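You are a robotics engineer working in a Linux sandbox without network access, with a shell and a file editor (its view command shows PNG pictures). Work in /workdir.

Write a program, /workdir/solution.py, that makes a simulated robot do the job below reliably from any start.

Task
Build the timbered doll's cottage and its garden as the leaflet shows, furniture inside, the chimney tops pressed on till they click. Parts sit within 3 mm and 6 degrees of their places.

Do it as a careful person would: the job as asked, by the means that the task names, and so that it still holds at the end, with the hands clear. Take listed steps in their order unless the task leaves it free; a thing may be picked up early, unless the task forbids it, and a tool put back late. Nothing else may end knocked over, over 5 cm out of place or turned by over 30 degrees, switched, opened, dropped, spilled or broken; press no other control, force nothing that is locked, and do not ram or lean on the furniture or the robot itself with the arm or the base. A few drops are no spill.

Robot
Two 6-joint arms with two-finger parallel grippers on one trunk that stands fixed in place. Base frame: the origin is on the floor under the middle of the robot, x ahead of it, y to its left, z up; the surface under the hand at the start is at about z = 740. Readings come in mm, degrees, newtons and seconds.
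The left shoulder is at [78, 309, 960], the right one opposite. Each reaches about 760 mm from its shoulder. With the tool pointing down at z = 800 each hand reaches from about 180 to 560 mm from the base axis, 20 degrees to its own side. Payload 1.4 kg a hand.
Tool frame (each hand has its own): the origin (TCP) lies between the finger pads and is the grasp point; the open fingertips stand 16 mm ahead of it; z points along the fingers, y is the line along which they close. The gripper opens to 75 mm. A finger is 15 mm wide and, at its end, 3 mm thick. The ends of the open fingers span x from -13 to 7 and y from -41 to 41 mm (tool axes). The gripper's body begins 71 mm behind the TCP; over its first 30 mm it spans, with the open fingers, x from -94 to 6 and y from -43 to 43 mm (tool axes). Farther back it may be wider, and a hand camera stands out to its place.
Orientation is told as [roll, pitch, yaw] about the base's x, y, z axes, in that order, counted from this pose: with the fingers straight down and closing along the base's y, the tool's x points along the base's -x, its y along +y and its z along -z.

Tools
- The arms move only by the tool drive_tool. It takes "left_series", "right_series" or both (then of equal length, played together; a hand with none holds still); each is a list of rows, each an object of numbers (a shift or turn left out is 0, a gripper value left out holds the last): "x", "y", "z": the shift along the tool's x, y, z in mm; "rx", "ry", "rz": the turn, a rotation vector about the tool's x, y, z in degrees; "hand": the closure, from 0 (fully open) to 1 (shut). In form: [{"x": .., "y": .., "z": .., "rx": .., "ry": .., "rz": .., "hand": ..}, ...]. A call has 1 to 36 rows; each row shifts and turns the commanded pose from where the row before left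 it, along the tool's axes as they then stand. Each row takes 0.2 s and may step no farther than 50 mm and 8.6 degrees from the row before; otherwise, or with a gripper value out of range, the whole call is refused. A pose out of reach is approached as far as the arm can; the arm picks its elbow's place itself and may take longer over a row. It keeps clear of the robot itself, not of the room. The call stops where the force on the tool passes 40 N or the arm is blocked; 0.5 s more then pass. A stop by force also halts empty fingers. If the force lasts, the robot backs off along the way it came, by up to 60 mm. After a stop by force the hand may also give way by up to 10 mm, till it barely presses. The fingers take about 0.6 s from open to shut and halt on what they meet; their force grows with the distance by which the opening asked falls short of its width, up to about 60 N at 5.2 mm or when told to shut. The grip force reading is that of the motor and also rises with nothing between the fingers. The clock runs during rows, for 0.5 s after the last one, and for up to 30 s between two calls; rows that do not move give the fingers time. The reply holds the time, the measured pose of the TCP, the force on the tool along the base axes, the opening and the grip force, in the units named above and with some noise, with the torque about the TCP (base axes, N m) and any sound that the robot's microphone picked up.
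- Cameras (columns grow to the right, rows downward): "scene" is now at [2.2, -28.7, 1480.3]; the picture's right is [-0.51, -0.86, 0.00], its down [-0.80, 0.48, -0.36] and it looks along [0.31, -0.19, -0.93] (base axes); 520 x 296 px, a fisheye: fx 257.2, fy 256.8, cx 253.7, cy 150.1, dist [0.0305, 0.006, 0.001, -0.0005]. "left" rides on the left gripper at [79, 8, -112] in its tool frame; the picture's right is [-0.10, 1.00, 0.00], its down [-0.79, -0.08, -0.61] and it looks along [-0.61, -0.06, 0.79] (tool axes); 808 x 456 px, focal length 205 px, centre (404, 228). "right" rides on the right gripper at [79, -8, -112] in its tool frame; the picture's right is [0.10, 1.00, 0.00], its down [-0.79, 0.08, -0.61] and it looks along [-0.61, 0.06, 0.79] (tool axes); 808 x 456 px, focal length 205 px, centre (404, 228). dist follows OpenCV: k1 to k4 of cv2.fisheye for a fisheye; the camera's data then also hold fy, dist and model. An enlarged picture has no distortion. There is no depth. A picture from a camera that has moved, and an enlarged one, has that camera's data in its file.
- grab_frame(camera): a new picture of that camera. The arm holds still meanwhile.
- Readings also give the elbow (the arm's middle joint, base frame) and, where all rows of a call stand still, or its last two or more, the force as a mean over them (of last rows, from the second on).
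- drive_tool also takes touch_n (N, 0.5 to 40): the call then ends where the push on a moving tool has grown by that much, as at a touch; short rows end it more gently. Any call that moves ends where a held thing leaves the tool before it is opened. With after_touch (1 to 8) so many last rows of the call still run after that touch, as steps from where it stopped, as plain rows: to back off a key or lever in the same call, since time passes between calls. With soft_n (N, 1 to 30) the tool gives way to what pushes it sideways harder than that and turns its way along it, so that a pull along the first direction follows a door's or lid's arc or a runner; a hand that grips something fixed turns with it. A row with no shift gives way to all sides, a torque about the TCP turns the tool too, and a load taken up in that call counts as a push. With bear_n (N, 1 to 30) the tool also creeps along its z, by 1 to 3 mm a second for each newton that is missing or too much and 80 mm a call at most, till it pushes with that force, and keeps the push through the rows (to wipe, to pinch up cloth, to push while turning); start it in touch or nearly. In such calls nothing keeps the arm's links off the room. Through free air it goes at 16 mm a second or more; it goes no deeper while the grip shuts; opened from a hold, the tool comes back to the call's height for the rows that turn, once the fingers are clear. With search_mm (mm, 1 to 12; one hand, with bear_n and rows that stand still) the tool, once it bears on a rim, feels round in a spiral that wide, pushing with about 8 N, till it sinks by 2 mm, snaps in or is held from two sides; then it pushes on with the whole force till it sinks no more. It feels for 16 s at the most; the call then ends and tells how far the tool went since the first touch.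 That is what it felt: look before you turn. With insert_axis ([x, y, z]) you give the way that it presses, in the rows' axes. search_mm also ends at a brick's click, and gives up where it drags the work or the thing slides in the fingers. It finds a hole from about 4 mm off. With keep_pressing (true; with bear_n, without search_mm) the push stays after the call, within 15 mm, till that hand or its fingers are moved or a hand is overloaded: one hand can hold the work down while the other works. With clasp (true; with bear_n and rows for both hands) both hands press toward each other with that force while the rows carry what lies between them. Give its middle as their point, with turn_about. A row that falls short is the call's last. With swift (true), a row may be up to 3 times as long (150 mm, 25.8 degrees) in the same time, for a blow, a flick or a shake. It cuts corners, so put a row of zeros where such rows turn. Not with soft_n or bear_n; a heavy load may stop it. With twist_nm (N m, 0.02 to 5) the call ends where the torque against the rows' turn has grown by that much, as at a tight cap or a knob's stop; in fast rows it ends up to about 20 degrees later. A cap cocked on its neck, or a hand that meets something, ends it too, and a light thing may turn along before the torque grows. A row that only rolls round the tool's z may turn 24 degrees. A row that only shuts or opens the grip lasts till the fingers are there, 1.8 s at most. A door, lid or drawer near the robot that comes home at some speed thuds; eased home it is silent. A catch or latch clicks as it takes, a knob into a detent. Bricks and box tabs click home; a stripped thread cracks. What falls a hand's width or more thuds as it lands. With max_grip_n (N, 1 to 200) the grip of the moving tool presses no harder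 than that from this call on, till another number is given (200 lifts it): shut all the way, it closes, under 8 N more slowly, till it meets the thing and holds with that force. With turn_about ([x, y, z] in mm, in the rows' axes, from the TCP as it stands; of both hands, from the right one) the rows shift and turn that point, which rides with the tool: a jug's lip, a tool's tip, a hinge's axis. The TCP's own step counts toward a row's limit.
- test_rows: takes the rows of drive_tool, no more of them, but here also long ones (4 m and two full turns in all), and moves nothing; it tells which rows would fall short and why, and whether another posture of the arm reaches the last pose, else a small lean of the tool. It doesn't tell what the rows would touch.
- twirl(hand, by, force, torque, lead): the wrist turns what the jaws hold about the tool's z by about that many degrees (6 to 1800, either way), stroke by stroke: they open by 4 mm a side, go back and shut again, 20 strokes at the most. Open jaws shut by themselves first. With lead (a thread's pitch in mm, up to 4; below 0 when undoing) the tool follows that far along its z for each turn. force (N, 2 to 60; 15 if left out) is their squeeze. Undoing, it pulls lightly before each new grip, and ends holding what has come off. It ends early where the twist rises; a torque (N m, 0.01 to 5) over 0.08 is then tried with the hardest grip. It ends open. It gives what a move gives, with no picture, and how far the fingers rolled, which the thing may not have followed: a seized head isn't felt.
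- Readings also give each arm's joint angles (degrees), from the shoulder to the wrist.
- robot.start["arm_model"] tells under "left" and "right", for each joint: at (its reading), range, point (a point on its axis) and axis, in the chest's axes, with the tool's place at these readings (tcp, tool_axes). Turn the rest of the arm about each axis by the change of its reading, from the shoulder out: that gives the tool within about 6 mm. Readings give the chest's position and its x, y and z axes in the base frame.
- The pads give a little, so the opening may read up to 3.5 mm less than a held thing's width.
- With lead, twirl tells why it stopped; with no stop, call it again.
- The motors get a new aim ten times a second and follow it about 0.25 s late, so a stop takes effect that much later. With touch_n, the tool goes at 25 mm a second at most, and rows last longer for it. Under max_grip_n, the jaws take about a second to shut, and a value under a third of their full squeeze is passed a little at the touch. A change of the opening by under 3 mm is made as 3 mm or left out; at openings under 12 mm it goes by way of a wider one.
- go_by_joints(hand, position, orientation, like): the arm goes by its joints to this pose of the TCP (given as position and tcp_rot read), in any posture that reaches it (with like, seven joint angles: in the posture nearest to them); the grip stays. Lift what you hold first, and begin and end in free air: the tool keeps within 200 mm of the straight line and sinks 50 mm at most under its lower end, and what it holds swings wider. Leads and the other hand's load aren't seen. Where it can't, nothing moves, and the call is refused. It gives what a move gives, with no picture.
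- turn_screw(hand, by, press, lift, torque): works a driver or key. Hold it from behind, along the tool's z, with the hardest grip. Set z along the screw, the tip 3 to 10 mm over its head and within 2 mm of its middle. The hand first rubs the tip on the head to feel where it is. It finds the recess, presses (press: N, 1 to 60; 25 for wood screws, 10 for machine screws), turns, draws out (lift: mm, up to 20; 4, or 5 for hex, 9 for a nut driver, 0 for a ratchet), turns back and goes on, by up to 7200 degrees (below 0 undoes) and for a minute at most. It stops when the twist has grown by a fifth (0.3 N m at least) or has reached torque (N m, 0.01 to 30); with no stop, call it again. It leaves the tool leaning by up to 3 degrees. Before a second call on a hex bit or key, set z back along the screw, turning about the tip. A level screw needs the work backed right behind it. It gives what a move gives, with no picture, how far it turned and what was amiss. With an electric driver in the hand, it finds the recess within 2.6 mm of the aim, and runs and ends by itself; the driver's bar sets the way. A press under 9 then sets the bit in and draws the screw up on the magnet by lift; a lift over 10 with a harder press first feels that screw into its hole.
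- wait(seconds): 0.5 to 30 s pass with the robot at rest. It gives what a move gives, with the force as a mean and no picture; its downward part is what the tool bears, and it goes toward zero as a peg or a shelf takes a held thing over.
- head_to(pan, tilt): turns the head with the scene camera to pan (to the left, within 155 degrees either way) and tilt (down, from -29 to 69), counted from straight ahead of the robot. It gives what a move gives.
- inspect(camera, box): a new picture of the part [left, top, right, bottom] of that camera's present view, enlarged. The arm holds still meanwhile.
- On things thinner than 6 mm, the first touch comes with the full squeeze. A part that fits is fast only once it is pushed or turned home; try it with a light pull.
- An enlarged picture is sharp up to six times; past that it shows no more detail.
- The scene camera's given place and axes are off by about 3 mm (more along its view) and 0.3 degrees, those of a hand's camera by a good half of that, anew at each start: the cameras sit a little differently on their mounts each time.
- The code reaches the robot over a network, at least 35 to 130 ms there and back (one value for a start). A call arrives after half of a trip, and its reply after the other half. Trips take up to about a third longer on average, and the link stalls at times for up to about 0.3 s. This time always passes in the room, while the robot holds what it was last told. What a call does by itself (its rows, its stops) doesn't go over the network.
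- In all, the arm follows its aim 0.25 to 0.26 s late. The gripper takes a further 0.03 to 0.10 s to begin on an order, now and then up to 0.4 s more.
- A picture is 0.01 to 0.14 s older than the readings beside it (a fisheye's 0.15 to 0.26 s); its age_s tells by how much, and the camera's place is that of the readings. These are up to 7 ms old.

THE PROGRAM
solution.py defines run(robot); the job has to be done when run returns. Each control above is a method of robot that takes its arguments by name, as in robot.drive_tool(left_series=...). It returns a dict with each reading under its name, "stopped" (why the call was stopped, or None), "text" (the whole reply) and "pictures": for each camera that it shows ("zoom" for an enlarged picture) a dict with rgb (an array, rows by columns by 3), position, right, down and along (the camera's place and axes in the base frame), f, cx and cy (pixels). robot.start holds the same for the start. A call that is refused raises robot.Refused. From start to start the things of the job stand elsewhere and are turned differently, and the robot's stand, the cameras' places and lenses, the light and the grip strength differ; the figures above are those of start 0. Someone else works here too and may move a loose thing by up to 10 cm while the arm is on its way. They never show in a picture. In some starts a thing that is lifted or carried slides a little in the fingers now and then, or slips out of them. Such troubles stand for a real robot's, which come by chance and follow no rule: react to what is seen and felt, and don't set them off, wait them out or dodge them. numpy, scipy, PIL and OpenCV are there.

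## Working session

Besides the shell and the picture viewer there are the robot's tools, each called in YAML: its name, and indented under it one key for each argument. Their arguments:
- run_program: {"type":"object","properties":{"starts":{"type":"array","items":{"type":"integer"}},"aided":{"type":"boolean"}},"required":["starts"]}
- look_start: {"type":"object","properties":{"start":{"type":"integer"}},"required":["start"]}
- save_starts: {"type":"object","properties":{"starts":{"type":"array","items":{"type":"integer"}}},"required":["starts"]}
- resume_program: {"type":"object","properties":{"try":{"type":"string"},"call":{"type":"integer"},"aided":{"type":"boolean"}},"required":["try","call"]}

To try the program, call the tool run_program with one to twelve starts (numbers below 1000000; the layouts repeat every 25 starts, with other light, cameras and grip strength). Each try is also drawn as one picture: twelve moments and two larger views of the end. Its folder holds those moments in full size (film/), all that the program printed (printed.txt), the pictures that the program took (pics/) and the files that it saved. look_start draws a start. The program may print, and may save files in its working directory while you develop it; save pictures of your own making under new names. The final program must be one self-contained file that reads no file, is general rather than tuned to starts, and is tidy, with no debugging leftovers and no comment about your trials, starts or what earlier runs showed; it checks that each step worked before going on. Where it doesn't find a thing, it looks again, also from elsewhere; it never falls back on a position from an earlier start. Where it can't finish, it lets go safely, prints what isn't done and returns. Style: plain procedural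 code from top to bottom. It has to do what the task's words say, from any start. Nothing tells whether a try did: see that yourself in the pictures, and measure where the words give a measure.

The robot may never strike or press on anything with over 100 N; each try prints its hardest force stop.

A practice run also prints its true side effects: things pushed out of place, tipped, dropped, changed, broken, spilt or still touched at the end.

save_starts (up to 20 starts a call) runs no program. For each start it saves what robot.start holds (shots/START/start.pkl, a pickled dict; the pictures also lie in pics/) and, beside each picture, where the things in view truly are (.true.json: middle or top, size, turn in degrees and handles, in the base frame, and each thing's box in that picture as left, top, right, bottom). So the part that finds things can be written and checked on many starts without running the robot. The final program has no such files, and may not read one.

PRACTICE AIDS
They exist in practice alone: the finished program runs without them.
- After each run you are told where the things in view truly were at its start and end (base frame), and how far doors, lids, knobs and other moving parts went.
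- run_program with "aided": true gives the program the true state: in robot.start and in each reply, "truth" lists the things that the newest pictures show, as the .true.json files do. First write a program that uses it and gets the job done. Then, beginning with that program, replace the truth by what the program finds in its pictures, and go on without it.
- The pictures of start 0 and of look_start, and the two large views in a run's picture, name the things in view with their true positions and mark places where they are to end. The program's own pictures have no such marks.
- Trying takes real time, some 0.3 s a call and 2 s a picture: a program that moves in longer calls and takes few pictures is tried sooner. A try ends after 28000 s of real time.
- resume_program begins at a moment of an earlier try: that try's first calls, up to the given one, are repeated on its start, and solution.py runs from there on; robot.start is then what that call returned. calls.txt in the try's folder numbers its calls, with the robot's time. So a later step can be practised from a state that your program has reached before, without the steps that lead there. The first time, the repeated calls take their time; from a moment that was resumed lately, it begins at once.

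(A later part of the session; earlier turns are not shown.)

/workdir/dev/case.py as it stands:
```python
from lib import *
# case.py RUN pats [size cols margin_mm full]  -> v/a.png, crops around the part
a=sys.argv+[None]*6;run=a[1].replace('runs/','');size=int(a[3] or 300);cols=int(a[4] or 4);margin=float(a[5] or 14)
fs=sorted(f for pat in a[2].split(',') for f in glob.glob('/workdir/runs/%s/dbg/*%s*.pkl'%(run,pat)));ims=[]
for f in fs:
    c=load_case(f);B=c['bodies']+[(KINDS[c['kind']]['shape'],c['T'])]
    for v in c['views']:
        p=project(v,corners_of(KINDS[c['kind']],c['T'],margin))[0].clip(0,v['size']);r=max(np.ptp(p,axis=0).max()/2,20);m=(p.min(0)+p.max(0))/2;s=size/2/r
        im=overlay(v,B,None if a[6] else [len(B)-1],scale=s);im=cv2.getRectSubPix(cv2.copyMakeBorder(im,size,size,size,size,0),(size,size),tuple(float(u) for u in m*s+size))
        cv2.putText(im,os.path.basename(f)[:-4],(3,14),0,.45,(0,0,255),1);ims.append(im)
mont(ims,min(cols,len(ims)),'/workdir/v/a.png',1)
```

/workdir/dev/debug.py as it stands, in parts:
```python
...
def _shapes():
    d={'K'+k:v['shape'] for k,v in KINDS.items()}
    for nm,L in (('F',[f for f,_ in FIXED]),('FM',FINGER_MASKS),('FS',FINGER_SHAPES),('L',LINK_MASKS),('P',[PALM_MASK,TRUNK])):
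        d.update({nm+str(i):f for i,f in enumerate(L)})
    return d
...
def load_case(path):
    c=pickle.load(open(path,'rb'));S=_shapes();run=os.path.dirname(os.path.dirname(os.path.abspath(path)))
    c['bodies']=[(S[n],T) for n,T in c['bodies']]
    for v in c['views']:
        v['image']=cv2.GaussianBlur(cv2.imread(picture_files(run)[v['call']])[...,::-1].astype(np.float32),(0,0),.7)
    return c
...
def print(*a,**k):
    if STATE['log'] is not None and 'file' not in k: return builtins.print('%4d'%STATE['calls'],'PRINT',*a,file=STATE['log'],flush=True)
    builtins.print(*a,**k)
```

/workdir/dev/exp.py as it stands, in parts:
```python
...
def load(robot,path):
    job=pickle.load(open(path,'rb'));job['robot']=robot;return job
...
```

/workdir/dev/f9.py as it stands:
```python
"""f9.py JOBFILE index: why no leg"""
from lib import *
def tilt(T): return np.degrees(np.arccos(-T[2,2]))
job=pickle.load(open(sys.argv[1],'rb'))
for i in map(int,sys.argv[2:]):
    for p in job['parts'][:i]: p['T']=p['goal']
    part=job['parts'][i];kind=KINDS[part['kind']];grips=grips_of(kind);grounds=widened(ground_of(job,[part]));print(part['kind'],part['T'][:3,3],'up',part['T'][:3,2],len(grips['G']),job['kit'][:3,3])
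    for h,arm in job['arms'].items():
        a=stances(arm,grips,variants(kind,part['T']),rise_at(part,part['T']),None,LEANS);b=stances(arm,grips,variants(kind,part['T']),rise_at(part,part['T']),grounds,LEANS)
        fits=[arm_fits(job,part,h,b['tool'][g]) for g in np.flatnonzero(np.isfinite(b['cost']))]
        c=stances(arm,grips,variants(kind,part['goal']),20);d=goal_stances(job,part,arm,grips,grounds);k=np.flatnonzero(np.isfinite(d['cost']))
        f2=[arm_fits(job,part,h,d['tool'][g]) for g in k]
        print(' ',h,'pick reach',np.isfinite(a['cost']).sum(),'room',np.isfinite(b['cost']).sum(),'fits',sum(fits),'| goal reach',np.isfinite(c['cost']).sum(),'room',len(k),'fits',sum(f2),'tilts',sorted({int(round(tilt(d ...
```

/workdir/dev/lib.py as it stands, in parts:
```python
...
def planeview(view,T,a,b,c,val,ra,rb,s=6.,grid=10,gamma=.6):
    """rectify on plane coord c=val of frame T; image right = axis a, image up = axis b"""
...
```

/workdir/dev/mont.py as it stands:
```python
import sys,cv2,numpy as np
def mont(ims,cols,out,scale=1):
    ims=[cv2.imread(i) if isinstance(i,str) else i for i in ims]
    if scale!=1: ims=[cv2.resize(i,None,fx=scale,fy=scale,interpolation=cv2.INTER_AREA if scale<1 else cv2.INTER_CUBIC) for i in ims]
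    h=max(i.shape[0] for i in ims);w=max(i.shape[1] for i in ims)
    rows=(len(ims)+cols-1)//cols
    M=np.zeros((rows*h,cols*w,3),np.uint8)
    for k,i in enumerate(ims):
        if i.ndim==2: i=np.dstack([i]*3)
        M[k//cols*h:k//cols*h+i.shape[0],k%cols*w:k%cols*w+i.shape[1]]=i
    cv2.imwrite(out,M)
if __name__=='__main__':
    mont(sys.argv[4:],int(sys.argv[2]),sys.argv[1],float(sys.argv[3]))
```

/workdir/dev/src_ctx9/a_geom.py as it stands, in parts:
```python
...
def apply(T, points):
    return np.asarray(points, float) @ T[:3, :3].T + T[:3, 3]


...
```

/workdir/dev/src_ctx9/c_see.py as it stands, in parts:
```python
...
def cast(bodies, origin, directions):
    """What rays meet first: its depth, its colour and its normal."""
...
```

```bash
cd /workdir; cut -c1-170 runs/040_start12/log.txt | tail -60; echo; cut -c1-170 runs/040_start14/log.txt | awk '$1>100' | head -120
```

```text
  78    patch 96 [-214.27  268.35    6.89]
  82    patch 392 [101.49 301.48   8.76]
  83    patch 168 [-284.46  137.04   -9.  ]
  84        28 q 0.37 shown 0.08 found 0.34 [-308.2   152.88    2.82] [0.95 0.18 0.24] 147
  84        3 q 0.07 shown 0.06 found 0.19 [-307.76  162.5    20.69] [ 0.1 -0.7 -0.7] -89
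  84        12 q 0.38 shown 0.03 found 0.04 [-311.16  164.9     3.32] [0.25 0.89 0.38] 69
  84    patch 90 [-197.13  234.22   27.41]
  85        -32 q -1.95 shown 0.02 found 0.06 [-219.93  264.69    8.29] [-0.1   0.27  0.96] -49
  85        -40 q -1.92 shown 0.03 found 0.08 [-225.04  260.84   10.02] [ 0.25 -0.12  0.96] -91
  85    patch 74 [-215.58  234.24   27.24]
  86        -8 q -1.20 shown 0.01 found 0.71 [-236.09  269.17   33.66] [ 0.28 -0.79 -0.54] -91
  86        -9 q -1.40 shown 0.01 found 0.00 [-222.38  266.18    9.32] [-0.21  0.    0.98] 81
  89    patch 163 [-209.92   46.55   14.  ]
  90    patch 156 [37.51 22.13 13.58]
  91    patch 147 [37.2  -6.09 13.58]
  92    patch 104 [-183.84  -31.23   10.92]
  97    patch 326 [ -55.74 -314.32   -0.  ]
  98        8 q 0.21 shown 0.04 found 0.79 [ -58.97 -324.03   70.86] [0.17 0.35 0.92] 62
 101    patch 3260 [ -40.07 -340.03   -0.  ]
 102        -17 q -1.39 shown 0.01 found 0.64 [ -50.25 -345.78  109.58] [ 0.   -0.75 -0.66] -27
 102    patch 1339 [-141.26 -412.73   -8.88]
 103        1045 q 1.18 shown 0.89 found 0.96 [-147.18 -403.76  -10.24] [ 0. -0.  1.] -13
 103    found chimney [-147.18 -403.76  -10.24] [ 0. -0.  1.] -13
 103 SAVED surveyed clock 191 real 131 cpu 54
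 110        4313 q 1.79 shown 1.68 found 0.99 [ 79.37 297.22   0.11] [-1.  0.  0.] -3
 110        1582 q 0.60 shown 1.82 found 0.46 [ 79.38 297.2    0.11] [1. 0. 0.] 149
 110        3675 q 1.52 shown 1.70 found 0.54 [107.58 306.79   0.05] [ 1. -0. -0.] 155
 110        629 q 0.23 shown 1.82 found 0.25 [107.56 306.81   0.04] [-1. -0. -0.] 149
 110        4299 q 1.78 shown 1.68 found 0.99 [ 79.27 297.21   0.28] [-1.  0.  0.] 4
 110    examined stair 2 (np.float64(0.47116140455009), np.float64(0.2012532014568896))
 110 stair NO LEG
 114        4384 q 1.71 shown 1.78 found 0.98 [ 79.43 297.31   0.08] [-1.  0.  0.] -15
 114        1476 q 0.56 shown 1.85 found 0.41 [ 79.42 297.26   0.09] [1. 0. 0.] 143
 114        3756 q 1.49 shown 1.78 found 0.54 [107.59 306.81   0.03] [ 1. -0. -0.] -169
 114        773 q 0.28 shown 1.94 found 0.28 [107.59 306.82   0.03] [-1. -0. -0.] 109
 114        4388 q 1.71 shown 1.78 found 0.98 [ 79.39 297.3    0.18] [-1.  0.  0.] -4
 114    examined stair 2 (np.float64(0.1117791897042115), np.float64(0.027508169780343088))
 114 stair NO LEG
 118        4287 q 1.73 shown 1.72 found 0.96 [ 79.53 297.22   0.05] [-1.  0.  0.] -7
 118        1424 q 0.56 shown 1.79 found 0.41 [ 79.52 297.17   0.06] [1. 0. 0.] 153
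 118        3664 q 1.50 shown 1.72 found 0.53 [107.71 306.77   0.02] [ 1. -0. -0.] -173
 118        796 q 0.29 shown 1.93 found 0.29 [107.7  306.78   0.02] [-1.  0. -0.] 40
 118        4283 q 1.73 shown 1.72 found 0.95 [ 79.5  297.22   0.1 ] [-1.  0.  0.] -6
 118    examined stair 2 (np.float64(0.12985536799626865), np.float64(0.039457874444271346))
 118 stair NO LEG
 122        4244 q 1.82 shown 1.62 found 0.98 [ 79.42 297.21   0.08] [-1.  0.  0.] -12
 122        1575 q 0.62 shown 1.75 found 0.42 [ 79.44 297.19   0.07] [ 1. -0.  0.] 158
 122        3629 q 1.56 shown 1.64 found 0.52 [107.66 306.82   0.02] [ 1. -0. -0.] 174
 122        716 q 0.26 shown 1.80 found 0.26 [107.63 306.84   0.02] [-1. -0.  0.] 172
 122        4236 q 1.82 shown 1.62 found 0.97 [ 79.36 297.2    0.19] [-1.  0.  0.] -8
 122    examined stair 2 (np.float64(0.11088803109210986), np.float64(0.05305120378361796))
 122 stair NO LEG
 126        4391 q 1.80 shown 1.64 found 0.99 [ 79.45 297.18   0.06] [-1.  0.  0.] -12
 126        1720 q 0.65 shown 1.84 found 0.46 [ 79.46 297.16   0.06] [ 1. -0.  0.] 156
 126        3750 q 1.54 shown 1.72 found 0.51 [107.68 306.78   0.  ] [ 1. -0. -0.] -177
 126        653 q 0.24 shown 1.82 found 0.25 [107.67 306.79  -0.  ] [-1. -0. -0.] 93
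 126        4384 q 1.80 shown 1.64 found 0.99 [ 79.4  297.16   0.14] [-1.  0.  0.] -7
 126    examined stair 2 (np.float64(0.05357364828884947), np.float64(0.013885398278395881))
 126 stair NO LEG
 127 END cpu 73 real 174

 104    patch 497 [ -45.69 -273.16   24.56]
 105        11 q 0.11 shown 0.07 found 0.33 [  -6.85 -297.96   78.66] [-1.  0.  0.] 18
 105        8 q 0.09 shown 0.06 found 0.28 [  -7.33 -297.08   79.02] [ 1.   -0.01  0.07] 153
 105        17 q 0.22 shown 0.05 found 0.11 [   1.73 -300.05   69.68] [0. 0. 1.] 149
 105        18 q 0.25 shown 0.05 found 0.25 [   0.62 -299.62   70.12] [-0.07 -0.    1.  ] -30
 105        33 q 0.55 shown 0.04 found 0.25 [   6.88 -312.17   78.7 ] [ 1. -0.  0.] -38
 105        -106 q -0.86 shown 0.09 found 0.13 [   6.61 -311.51   78.82] [-1.  0.  0.] 113
 105    patch 364 [  37.61 -330.9    30.29]
 106    patch 243 [ -17.02 -312.41   53.87]
 107    patch 226 [   8.35 -487.11   -9.  ]
 108    patch 225 [ -39.42 -460.34   -9.  ]
 116    patch 911 [-243.05  117.62   -1.05]
 117        774 q 1.58 shown 0.52 found 0.54 [-275.07  111.98   29.19] [ 0.08 -0.99 -0.14] -80
 117        387 q 0.63 shown 0.67 found 0.24 [-274.88  111.9    29.03] [-0.06  0.99 -0.15] 99
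 117        758 q 1.60 shown 0.62 found 0.49 [-250.87  117.64    2.6 ] [0.06 0.08 1.  ] 101
 117        567 q 0.98 shown 0.65 found 0.47 [-248.79  116.81    0.01] [-0. -0.  1.] -80
 117        798 q 1.66 shown 0.44 found 0.41 [-279.31  109.67   19.27] [-0.01 -0.99  0.12] -76
 117        512 q 1.11 shown 0.50 found 0.08 [-279.19  108.14   19.2 ] [-0.1   0.99  0.09] 106
 117    found stair [-250.87  117.64    2.6 ] [0.06 0.08 1.  ] 101
 117 SAVED surveyed clock 202 real 149 cpu 62
 123        328 q 0.41 shown 0.62 found 0.27 [-258.32  117.96   23.06] [-0.06 -1.   -0.06] -94
 123        -185 q -0.17 shown 0.77 found 0.21 [-258.11  118.1    23.4 ] [ 0.03  1.   -0.05] 89
 123        270 q 0.42 shown 0.56 found 0.28 [-233.5   117.73    0.  ] [ 0. -0.  1.] 87
 123        -324 q -0.29 shown 0.89 found 0.18 [-233.49  117.77    2.51] [-0.   -0.12  0.99] -94
 123        289 q 0.47 shown 0.57 found 0.41 [-234.3   113.55    2.29] [-0.14  0.08  0.99] 96
 123        -335 q -0.28 shown 0.88 found 0.17 [-232.51  114.34    2.89] [ 0.01 -0.12  0.99] -83
 123        -327 q -0.41 shown 0.63 found 0.11 [-251.12  116.71    2.53] [0.06 0.08 0.99] 101
 123    examined stair 2 lost
 124    patch 6416 [-257.45  251.14   -8.68]
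 125    patch 1859 [-247.96  253.84    0.  ]
 129    patch 1535 [-259.89  110.16   -5.5 ]
 130        1502 q 1.84 shown 0.82 found 0.93 [-255.51  115.05   -0.18] [-0. -0.  1.] -80
 130        1092 q 1.35 shown 0.65 found 0.25 [-255.42  115.01   -0.  ] [-0. -0.  1.] 100
 130        1279 q 1.69 shown 0.81 found 0.36 [-232.34  120.24   20.22] [-0.04 -0.99  0.15] 101
 130        1082 q 1.47 shown 0.64 found 0.36 [-232.35  120.08   20.36] [0.03 0.99 0.16] -78
 130    found stair [-255.51  115.05   -0.18] [-0. -0.  1.] -80
 136        1102 q 1.17 shown 0.76 found 0.37 [-251.97  120.36   22.78] [-0.29 -0.96  0.04] -142
 136        517 q 0.41 shown 0.84 found 0.36 [-251.33  120.28   21.97] [ 0.32  0.95 -0.03] 32
 136        920 q 1.07 shown 0.66 found 0.28 [-233.17  104.41    1.95] [ 0.2  -0.1   0.98] 43
 136        457 q 0.36 shown 0.91 found 0.12 [-234.57  105.23    1.83] [-0.13  0.07  0.99] -138
 136        905 q 1.13 shown 0.67 found 0.26 [-235.88  108.79    2.85] [ 0.21 -0.05  0.98] 38
 136        640 q 0.48 shown 0.90 found 0.22 [-235.31  108.74    2.84] [-0.29  0.07  0.95] -144
 136        949 q 0.94 shown 0.71 found 0.24 [-249.11  117.85   24.39] [ 0.22  0.7  -0.67] 39
 136        893 q 0.92 shown 0.76 found 0.21 [-249.6   116.11   24.08] [-0.22 -0.68 -0.7 ] -137
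 136        818 q 0.63 shown 0.97 found 0.53 [-256.96  113.33    1.49] [ 0. -0.  1.] -80
 136    examined stair 2 (np.float64(2.7953531686074524), np.float64(0.14041083251785252))
 136 stair take right w18.0 tilt 0 lean 0 total 2.0 at [-257.  113.    1.] then goal tilt 0 lean 0 cost 1.2 sunk 4
 137    REPLY left None ["left hand out of reach, approached as far as the arm can: row 2 (row 2: the arm would meet the robot's body; short by 6.0 mm and 0.0 degrees)"]
 137 PRINT advance: the left arm fell short of its aim
 137 stair take right w18.0 tilt 10 lean 0 total 2.5 at [-257.  113.    1.] then goal tilt 10 lean 0 cost 1.2 sunk 4
 143    last look 0.03 [-0.2  -0.16 -0.02] [ 0.04 -0.05 -0.09]
 150        2591 q 1.11 shown 2.00 found 0.67 [-255.42  115.09    0.08] [ 0. -0.  1.] -80
 150        1214 q 0.66 shown 1.41 found 0.24 [-255.72  114.96    0.47] [-0.01  0.02  1.  ] 100
 150        2591 q 1.11 shown 2.00 found 0.67 [-255.42  115.09    0.08] [ 0. -0.  1.] -80
 150        1218 q 0.66 shown 1.42 found 0.22 [-255.71  115.05    0.38] [-0.01  0.03  1.  ] 100
 150        2162 q 0.89 shown 1.77 found 0.19 [-232.54  117.61   20.66] [ 0.05 -0.99  0.1 ] 93
 150        1466 q 0.71 shown 1.61 found 0.25 [-233.68  117.64   20.85] [-0.02  1.   -0.  ] -90
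 150        2589 q 1.12 shown 1.99 found 0.66 [-255.44  115.22    0.43] [ 0. -0.  1.] -80
 150    examined stair 2 (np.float64(2.724755465095571), np.float64(0.19292345968141994))
 150 stair take right w18.0 tilt 10 lean 0 total 3.0 at [-255.  115.    0.] then goal tilt 10 lean 0 cost 1.5 sunk 4
 156    last look 0.86 [ 0.3  -0.45 -0.19] [0.12 0.1  0.38]
 158    close_on [-0.34  1.63 -0.99] [-0.19  0.02  0.13]
 159    close_on [ 0.43  0.34 -0.44] [-0.02 -0.09 -0.18]
 160    grip 17.0 18 58.1
 161 stair goal  tilt 10 lean 0 cost 1.5 sunk 4
 161 SAVED held clock 314 real 212 cpu 87
 168    held 0.89 ['0.84', '0.78'] [ 1.22 -2.61 -0.78] [ 0.33  0.12 -0.74] sd [0.18 0.14 0.2 ]
 169    hover 1.87 1.45
 170    hover 1.61 0.15
 171    hover 1.77 -3.28
 172    hover 1.85 1.74
 173    hover 0.89 0.76
 175    held 0.75 ['0.83', '0.76'] [-1.22  2.03  0.09] [0.05 0.12 0.22] sd [0.2  0.16 0.23]
 175    aligned 3.29 0.88
 176    hover 3.04 -2.05
 177    hover 2.78 0.21
 178    hover 1.97 0.91
 179    hover 1.60 -1.50
 180    hover 1.07 -0.62
 181    hover 2.10 1.08
 183    held 0.90 ['0.87', '0.75'] [0.55 0.18 0.74] [-0.06 -0.27  0.12] sd [0.18 0.15 0.2 ]
 183    aligned 2.69 1.83
 184    hover 0.42 2.33
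 186    held 0.76 ['0.83', '0.74'] [-0.12 -0.02  0.03] [ 0.04 -0.32 -0.11] sd [0.21 0.14 0.2 ]
 186    aligned 0.27 2.39
 187    lowered to 4 errors 0.58 -0.79 [1.8 1.6 5. ]
 189    held 0.75 ['0.76', '0.80'] [ 0.02 -0.22  0.63] [-0.14  0.37  0.14] sd [0.22 0.14 0.22]
 189    entered 0.76 -0.12
 194    placed 0.81 off 0.89 angle 0.35 [-0.5  -0.7  -0.24]
 195 SAVED stair clock 371 real 251 cpu 95
 202        1785 q 0.82 shown 1.95 found 0.81 [ 30.84 358.07   0.24] [-0. -0.  1.] -131
 202        1787 q 0.82 shown 1.95 found 0.81 [ 30.84 358.07   0.24] [-0. -0.  1.] -131
 202        1784 q 0.82 shown 1.75 found 0.74 [ 30.85 358.07   0.24] [0. 0. 1.] 49
 202    examined fireplace 2 (np.float64(0.6599584134595528), np.float64(0.36087543647935233))
 202 fireplace take left w24.0 tilt 40 lean 0 total 2.7 at [ 31. 358.   0.] then goal tilt 40 lean 0 cost 1.5 sunk 4
 207    last look 0.72 [-0.12  0.04  0.13] [ 0.18  0.13 -0.22]
 209    close_on [ 2.22 -2.45  2.09] [ 0.07 -0.34  0.06]
 210    close_on [ 0.18 -1.61  0.88] [-0.03 -0.27 -0.25]
 211    close_on [ 0.2  -0.8   0.85] [-0.25 -0.15 -0.06]
 212    grip 23.0 24.0 58.1
 213 fireplace goal  tilt 40 lean 0 cost 1.5 sunk 4
 213 SAVED held clock 410 real 269 cpu 100
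 221    held 0.64 ['0.74', '0.73'] [ 0.35  0.41 -0.62] [ 0.02 -0.12 -0.16] sd [0.17 0.23 0.18]
 222    hover 2.86 -3.50
 223    hover 2.03 1.64
 224    hover 2.84 -3.65
 225    hover 0.73 -1.04
 227    held 0.60 ['0.72', '0.80'] [ 0.49 -0.11  0.01] [-0.33 -0.13  0.16] sd [0.17 0.23 0.18]
 227    aligned 0.87 -1.00
 228    lowered to 4 errors 1.27 2.71 [-2.1  2.4  4.3]
 230    held 0.58 ['0.66', '0.78'] [-0.09 -0.56  1.24] [ 0.09 -0.03 -0.32] sd [0.17 0.25 0.18]
 230    entered 1.09 3.95
 231    hover 1.26 2.75
 232    hover 1.06 -1.59
 233    hover 0.44 3.33
 234    hover 1.72 -1.29
 235    hover 3.03 5.66
 236    hover 1.49 -0.42
 238    held 0.57 ['0.71', '0.78'] [-0.2   0.7  -0.88] [-0.24  0.04  0.19] sd [0.17 0.25 0.18]
 238    aligned 1.45 -1.26
```

```bash
cd /workdir && ls runs/040_start14/dbg | head -30 | tr '\n' ' '; python3 dev/case.py 040_start14 0123,0136,0150 380 4 25 && python3 dev/f9.py runs/040_start12/job103.pkl 0; grep -n "LOOK" runs/040_start14/moves.txt | awk '$1>117 && $1<151' | cut -c1-150
```

```text
0050_loft_found.pkl 0051_fireplace_found.pkl 0059_barrel_found.pkl 0060_pot_found.pkl 0066_roof_found.pkl 0067_tree_found.pkl 0068_cot_found.pkl 0069_chimney_found.pkl 0071_pot_found.pkl 0117_stair_found.pkl 0123_stair_examined.pkl 0130_stair_found.pkl 0136_stair_examined.pkl 0143_stair_take.pkl 0150_stair_examined.pkl 0156_stair_take.pkl 0168_stair_held.pkl 0175_stair_held.pkl 0183_stair_held.pkl 0186_stair_held.pkl 0189_stair_held.pkl 0194_stair_placed.pkl 0202_fireplace_examined.pkl 0207_fireplace_take.pkl 0221_fireplace_held.pkl 0227_fireplace_held.pkl 0230_fireplace_held.pkl 0238_fireplace_held.pkl 0246_fireplace_held.pkl 0251_fireplace_held.pkl stair [ 78.92 297.3   -0.03] up [ 0.9  -0.44 -0.  ] 3871 [593.99  27.04 753.25]
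  left pick reach 7 room 0 fits 0 | goal reach 35 room 11 fits 11 tilts [40, 50]
  right pick reach 0 room 0 fits 0 | goal reach 12 room 0 fits 0 tilts []
11:15 LOOK left f 730 found 0.89 [ 0.58 -0.07  0.51] [ 0.08  0.08 -0.07] sd [0.24 0.2  0.27]
13:17 LOOK left f 205 found 0.82 [-1.59  1.53  1.01] [ 0.04 -0.48 -0.12] sd [0.83 0.62 0.62]
14:18 LOOK left f 632 found 0.93 [0.52 0.13 0.86] [-0.02  0.1  -0.01] sd [0.27 0.34 0.25]
117:156 LOOK right f 1083 found 0.80 [1.41 0.18 3.29] [-0.12  0.24  0.  ] sd [1.42 2.17 0.81]
126:165 LOOK right f 205 found 0.86 [ 1.6  -2.1  -0.44] [ 0.16  0.07 -0.22] sd [0.23 0.31 0.18]
127:166 LOOK right f 1004 found 0.84 [ 0.11 -0.26 -0.26] [ 0.09  0.03 -0.21] sd [0.22 0.25 0.12]
128:167 LOOK left f 205 found 0.86 [-0.66 -0.33 -0.06] [-0.17 -0.03  0.06] sd [0.23 0.27 0.36]
129:168 LOOK left f 1230 found 0.78 [-0.39  0.07 -0.34] [-0.1   0.   -0.02] sd [0.22 0.22 0.23]
135:174 LOOK right f 1005 found 0.83 [-0.94  1.87  0.16] [0.08 0.06 0.01] sd [0.2  0.24 0.1 ]
136:175 LOOK left f 1227 found 0.76 [ 0.17 -0.11 -0.06] [-0.14  0.15  0.01] sd [0.16 0.23 0.21]
143:182 LOOK right f 994 found 0.87 [-0.43  1.19  0.62] [ 0.08 -0.11  0.03] sd [0.2  0.25 0.11]
144:183 LOOK left f 1227 found 0.75 [ 0.13 -0.18  0.14] [-0.11  0.11  0.01] sd [0.17 0.22 0.21]
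146:185 LOOK right f 1010 found 0.83 [-0.34  1.01  0.25] [-0.03  0.    0.05] sd [0.21 0.26 0.11]
147:186 LOOK left f 1227 found 0.74 [ 0.06 -0.09  0.11] [-0.1   0.11  0.02] sd [0.17 0.23 0.21]
149:188 LOOK right f 1029 found 0.76 [-0.51  0.88  1.18] [-0.13 -0.13  0.04] sd [0.23 0.26 0.12]
150:189 LOOK left f 1230 found 0.80 [ 0.15 -0.09  0.03] [-0.13  0.1   0.03] sd [0.14 0.26 0.21]
```

View /workdir/v/a.png

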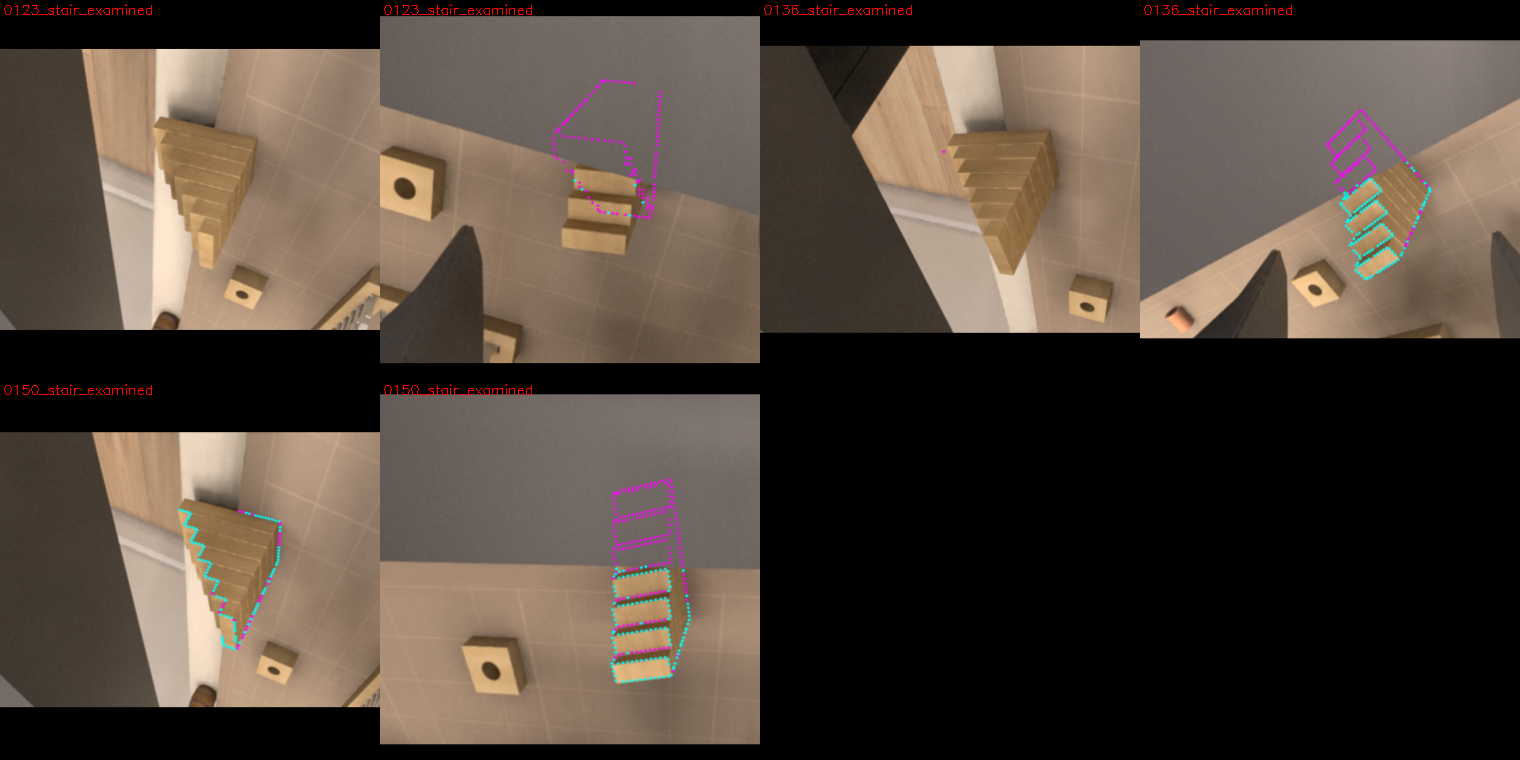

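```bash
cd /workdir && cat > dev/t.py <<'EOF'
from lib import *
job=pickle.load(open('runs/040_start14/job117.pkl','rb'));K=job['kit'];print(K[:3,3])
ims=[]
for nm in ('0123','0136','0150'):
    c=load_case(glob.glob('runs/040_start14/dbg/%s*'%nm)[0])
    for v in c['views']:
        cam=apply(K,v['T'][:3,3]);print(nm,'cam',cam,'f',v['f'])
        # rectify in plane x=160: right = y, up = z
        im=planeview(dict(v,T=K@v['T']),np.eye(4),1,2,0,160,(-140,140),(700,920),s=1.8,grid=20,gamma=.7);ims.append(im)
        d=apply(c['T'],KINDS['stair']['middle'])-v['T'][:3,3]
        for f,T in c['bodies']:
            r=cast([(f,T)],v['T'][:3,3],d[None])[0][0]
            if r<1: print('   hidden by',[n for n,g in _shapes().items() if g is f] if 0 else len(f['planes']),r,T[:3,3])
cv2.imwrite('v/a.png',np.vstack([np.hstack(ims[0::2]),np.hstack(ims[1::2])]))
EOF
python3 dev/t.py
```

```text
[ 452.31 -131.73  745.67]
0123 cam [229.81 105.67 883.79] f 580.6
   hidden by 8 0.27643833918732336 [-254.92  161.69   60.53]
0123 cam [140.63   0.79 931.22] f 747.8
0136 cam [271.89 100.01 879.57] f 644.5
   hidden by 8 0.3404753203336176 [-220.32  155.23   49.78]
0136 cam [156.25  69.81 904.42] f 640.2
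0150 cam [238.44 113.25 879.17] f 603.1
0150 cam [151.57  16.09 929.52] f 589.4
```

View /workdir/v/a.png

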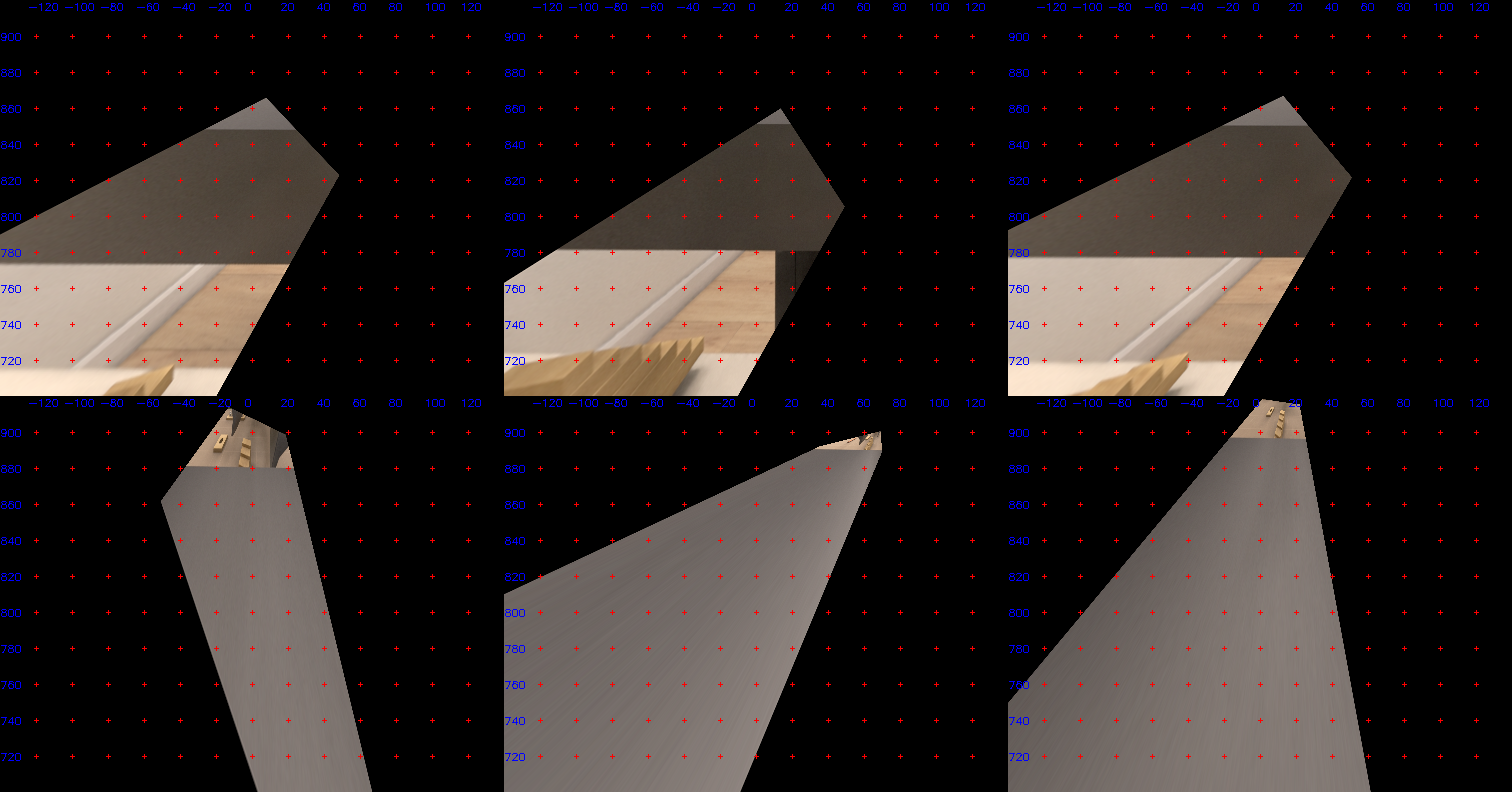

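```bash
cd /workdir && sed -n 1,236p src/c_see.py
```

```text
# ---------------------------------------------------------------------------
# Pictures: projecting shapes into them and fitting poses to their edges
# ---------------------------------------------------------------------------

BLOOM = 0.22  # pixels by which a bright face seems to spread into a black one


def camera_pose(picture):
    R = np.column_stack([picture["right"], picture["down"], picture["along"]])
    u, _, vt = np.linalg.svd(R)
    return pose(picture["position"], u @ vt)


def make_view(picture, T):
    """A picture without distortion, with the pose of its camera."""
    image = np.asarray(picture["rgb"], np.float32)
    return {"image": cv2.GaussianBlur(image, (0, 0), 0.7), "T": T, "f": float(picture["f"]),
            "centre": np.array([picture["cx"], picture["cy"]], float) - 0.5,
            "size": np.array(image.shape[1::-1]), "gain": np.ones(3)}


def project(view, points):
    """Pixels and depths of points."""
    local = apply(inverse(view["T"]), points)
    depth = np.maximum(local[..., 2], 1e-3)
    return view["centre"] + view["f"] * local[..., :2] / depth[..., None], local[..., 2]


def rays(view, pixels):
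    """Directions through pixels, scaled to unit depth."""
    local = np.c_[(pixels - view["centre"]) / view["f"], np.ones(len(pixels))]
    return local @ view["T"][:3, :3].T


def sample(view, pixels):
    flat = pixels.reshape(-1, 2).astype(np.float32)
    rows = -(-len(flat) // 1000)
    grid = np.resize(flat, (rows, 1000, 2))
    got = cv2.remap(view["image"], grid, None, cv2.INTER_LINEAR, borderMode=cv2.BORDER_REPLICATE)
    return got.reshape(-1, 3)[:len(flat)].reshape(pixels.shape[:-1] + (3,))


def lit(colour, up):
    """How a colour looks on a face whose normal points so far up: sides are dim and warm, highlights subdued."""
    colour = colour * (1 - np.float32([0.45, 0.48, 0.52]) * (1 - np.clip(up, -0.5, 1)))
    return np.minimum(colour, 0.35 * colour + 128)


def cast(bodies, origin, directions):
    """What rays meet first: its depth, its colour and its normal."""
    n = len(directions)
    depth, facing = np.full(n, np.inf), np.tile(Z, (n, 1))
    colour = np.tile(np.array(TABLE, float), (n, 1))
    for form, T in bodies:
        o = apply(inverse(T), origin)
        d = directions @ T[:3, :3]
        per = (1 / np.where(np.abs(d) < 1e-9, 1e-9, d)).astype(np.float32)
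        a, b = (form["low"].min(0) - o) * per, (form["high"].max(0) - o) * per
        near = np.flatnonzero(np.maximum(np.minimum(a, b).max(1), 0) <= np.maximum(a, b).min(1))
        enter, leave = 0.0, np.inf
        for k in range(3):
            a = (form["low"][:, k] - o[k]).astype(np.float32) * per[near, k, None]
            b = (form["high"][:, k] - o[k]).astype(np.float32) * per[near, k, None]
            enter, leave = np.maximum(enter, np.minimum(a, b)), np.minimum(leave, np.maximum(a, b))
        ray, part = np.nonzero(enter <= leave)
        if not len(ray):
            continue
        ray = near[ray]
        normals = form["planes"][part, :, :3]
        rate = np.einsum("ijk,ik->ij", normals, d[ray])
        rate[np.abs(rate) < 1e-9] = 1e-9
        t = -(form["planes"][..., :3] @ o + form["planes"][..., 3])[part] / rate
        entering = np.where(rate < 0, t, -np.inf)
        face, first = entering.argmax(1), entering.max(1)
        hit = np.flatnonzero((first <= np.where(rate > 0, t, np.inf).min(1)) & (first > 0) & (first < depth[ray]))
        hit = hit[np.argsort(-first[hit])]
        depth[ray[hit]], colour[ray[hit]] = first[hit], form["colours"][part[hit]]
        facing[ray[hit]] = normals[hit, face[hit]] @ T[:3, :3].T
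    return depth, colour, facing


def visible_edges(view, bodies, wanted, pitch=5.0, most=900):
    """Points on the edges of the wanted bodies that should show, with the colours on both sides."""
    origin = view["T"][:3, 3]
    found = []
    for index in wanted:
        form, T = bodies[index]
        facing = np.einsum("ijk,ik->ij", form["sides"], apply(inverse(T), origin) - form["at"]) > 0
        pixel, depth = project(view, apply(T, form["at"]))
        keep = np.where(form["smooth"], facing[:, 0] != facing[:, 1], facing.any(1))
        keep &= (depth > 20) & (pixel > 4).all(1) & (pixel < view["size"] - 5).all(1)
        keep = np.flatnonzero(keep)
        run = project(view, apply(T, form["at"][keep] + 0.1 * form["along"][keep]))[0] - pixel[keep]
        share = np.linalg.norm(run, axis=1) * 10 * form["length"][keep] / pitch
        thinning = min(1, 2 * most / (np.minimum(share, 1).sum() + 1))
        cell = pitch * max(1 / thinning, share.mean() if len(share) else 0)
        chosen = form["lot"][keep] < share * thinning
        keep, run = keep[chosen], unit(run[chosen])
        found.append((np.full(len(keep), index), np.round(pixel[keep] / cell), form["at"][keep], pixel[keep], depth[keep],
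                      np.c_[-run[:, 1], run[:, 0]]))
    body, cell, at, pixel, depth, normal = (np.concatenate(column) for column in zip(*found))
    n = len(body)
    met, colour, facing = cast(bodies, origin, rays(view, np.r_[pixel, pixel - normal, pixel + normal]))
    _, before, after = lit(colour, facing[:, 2:]).reshape(3, n, 3)
    masked = (before[:, 0] < 0) | (after[:, 0] < 0)
    keep = np.flatnonzero((met[:n] > depth - 0.15) & (np.linalg.norm(after - before, axis=1) > 14) & ~masked)
    # Edges that fall together in the picture count once.
    keep = keep[np.unique(np.c_[body, cell][keep], axis=0, return_index=True)[1]]
    return {"body": body[keep], "at": at[keep], "normal": normal[keep], "before": before[keep], "after": after[keep]}


def edge_points(edges, bodies):
    points = np.zeros_like(edges["at"])
    for index in np.unique(edges["body"]):
        mine = edges["body"] == index
        points[mine] = apply(bodies[index][1], edges["at"][mine])
    return points


def edge_response(view, edges, pixel, reach):
    """How steep the picture is at whole pixels along each edge's normal, and how much it looks like that edge."""
    steps = np.arange(-reach - 2, reach + 3)
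    profile = sample(view, pixel[:, None] + steps[None, :, None] * edges["normal"][:, None]) / view["gain"]
    slope = np.linalg.norm(profile[:, 3:-1] - profile[:, 1:-3], axis=2)
    logs = np.log(profile + 20)
    before, after = logs[:, :-4] - np.log(edges["before"] + 20)[:, None], logs[:, 4:] - np.log(edges["after"] + 20)[:, None]
    fainter = (after - before) * np.sign((edges["before"] - edges["after"]).sum(1))[:, None, None]
    miss = colour_miss(before, 1.2, 0.6, 0.28) + colour_miss(after, 1.2, 0.6, 0.28) + colour_miss(fainter, 1.0, 0.5, 0.22)
    strength = (slope / (0.15 * np.linalg.norm(edges["after"] - edges["before"], axis=1)[:, None] + 6)) ** 2
    return slope, strength / (1 + strength) * 1.6 / (1 + miss)


def colour_miss(ratio, darker, brighter, hue_scale):
    """The squared size of a logarithmic colour ratio, with shade forgiven more than hue."""
    shade = ratio.mean(-1)
    return (shade / np.where(shade < 0, darker, brighter)) ** 2 + ((ratio - shade[..., None]) ** 2).sum(-1) / hue_scale ** 2


def edge_matches(view, edges, pixel, reach):
    """For each edge point the three best places along its normal, and their quality."""
    slope, quality = edge_response(view, edges, pixel, reach + 1)
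    left, middle, right = slope[:, :-2], slope[:, 1:-1], slope[:, 2:]
    quality = np.where((middle >= left) & (middle > right), quality[:, 1:-1], 0)
    offset = np.arange(-reach, reach + 1) + 0.5 * (left - right) / np.minimum(left - 2 * middle + right, -1e-6)
    light = edges["after"].sum(1), edges["before"].sum(1)
    offset += BLOOM * ((light[0] - light[1]) / (light[0] + light[1]))[:, None]
    best = np.argsort(-quality, axis=1)[:, :3]
    return np.take_along_axis(offset, best, 1), np.take_along_axis(quality, best, 1)


def edge_gradient(view, points, normal):
    """How far an edge point moves along its normal in the picture, per millimetre in space."""
    local = apply(inverse(view["T"]), points)
    g = np.c_[normal, -(normal * local[:, :2]).sum(1) / local[:, 2]] * (view["f"] / local[:, 2:])
    return g @ view["T"][:3, :3].T


def pick_matches(offset, quality, moved, sigma):
    """The residual and weight of the match that best suits the present fit."""
    residual = offset - moved[:, None]
    weight = np.where(quality > 0.12, quality, 0) / (1 + (residual / sigma) ** 2) ** 2
    best = weight.argmax(1)[:, None]
    return np.take_along_axis(residual, best, 1)[:, 0], np.take_along_axis(weight, best, 1)[:, 0]


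def spread(mm, degrees):
    """The covariance of a pose from its standard deviations."""
    return np.diag(np.r_[np.broadcast_to(mm, 3), np.radians(np.broadcast_to(degrees, 3))] ** 2.0)


def best_shift(view, edges, pixel, reach):
    """The shift of all edge points in the picture that most of them agree with."""
    quality = edge_response(view, edges, pixel, reach)[1]
    grid = np.mgrid[-reach:reach + 1, -reach:reach + 1].reshape(2, -1).T
    grid = grid[np.linalg.norm(grid, axis=1) <= reach]
    heading = np.round(np.arctan2(edges["normal"][:, 1], edges["normal"][:, 0]) * 12 / np.pi).astype(int) % 24
    votes = np.zeros(len(grid))
    for h in np.unique(heading):
        mine = heading == h
        at = grid @ unit(edges["normal"][mine].mean(0))
        votes += np.interp(at, np.arange(-reach, reach + 1), quality[mine].sum(0)) / mine.sum() ** 0.25
    return grid[votes.argmax()]


def view_slack(view, point):
    """How far what one view tells of a pose may be off, however sharp it is: most of all along its line of sight."""
    sight = point - view["T"][:3, 3]
    slack = spread(0.15, 0.2)
    slack[:3, :3] += np.outer(sight, sight) * 0.005 ** 2
    return slack


def fit(views, bodies, wanted, T, cov, camera=False, reaches=(5, 3, 2), search=0, most=900):
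    """Refines the pose T, of the wanted bodies or of the camera, so that their edges meet those seen.

    Returns the pose, its covariance and the share of the edges that were found.
    """
    prior, information = T, np.linalg.inv(cov)
    bodies, views = list(bodies), list(views)
    for stage, reach in enumerate(([search] if search else []) + list(reaches)):
        if camera:
            views = [dict(view, T=T) for view in views]
        else:
            for index in wanted:
                bodies[index] = (bodies[index][0], T)
        groups = []
        for view in views:
            edges = visible_edges(view, bodies, wanted, 3.0, most)
            if len(edges["at"]) < 6:
                continue
            points = edge_points(edges, bodies)
            pixel = project(view, points)[0]
            g = edge_gradient(view, points, edges["normal"])
            J = np.c_[g, np.cross(points - T[:3, 3], g)] * (-1 if camera else 1)
            slack = view_slack(view, T[:3, 3]) * (len(views) > 1)
            if search and stage == 0:
                offset = edges["normal"] @ best_shift(view, edges, pixel, reach)
                groups.append((J, np.tile(offset[:, None], 3), np.full((len(J), 3), 0.2), slack))
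            else:
                groups.append((J, *edge_matches(view, edges, pixel, reach), slack))
        if not groups:
            return prior, cov, 0.0
        away, twists = twist_between(prior, T), np.zeros((len(groups), 6))
        for sigma in np.geomspace(reach * 0.9, max(0.7, reach * 0.3), 6):
            told, met = [], []
            for (J, offset, quality, slack), own in zip(groups, twists):
                residual, weight = pick_matches(offset, quality, J @ own, sigma)
                weighted = J.T * weight / (1.5 * max(1.0, sigma)) ** 2
                damping = np.linalg.inv(np.eye(6) + weighted @ J @ slack)
                told.append((damping @ weighted @ J, damping @ weighted @ (residual + J @ own), slack))
                met.append((weight > 0.08) & (np.abs(residual) < 1.2))
            normal_matrix = information + sum(A for A, _, _ in told)
            twist = np.linalg.solve(normal_matrix, sum(b for _, b, _ in told) - information @ away)
            twists = [twist + slack @ (b - A @ twist) for A, b, slack in told]
        T = nudged(T, twist)
    return T, np.linalg.inv(normal_matrix), float(np.concatenate(met).mean())
```

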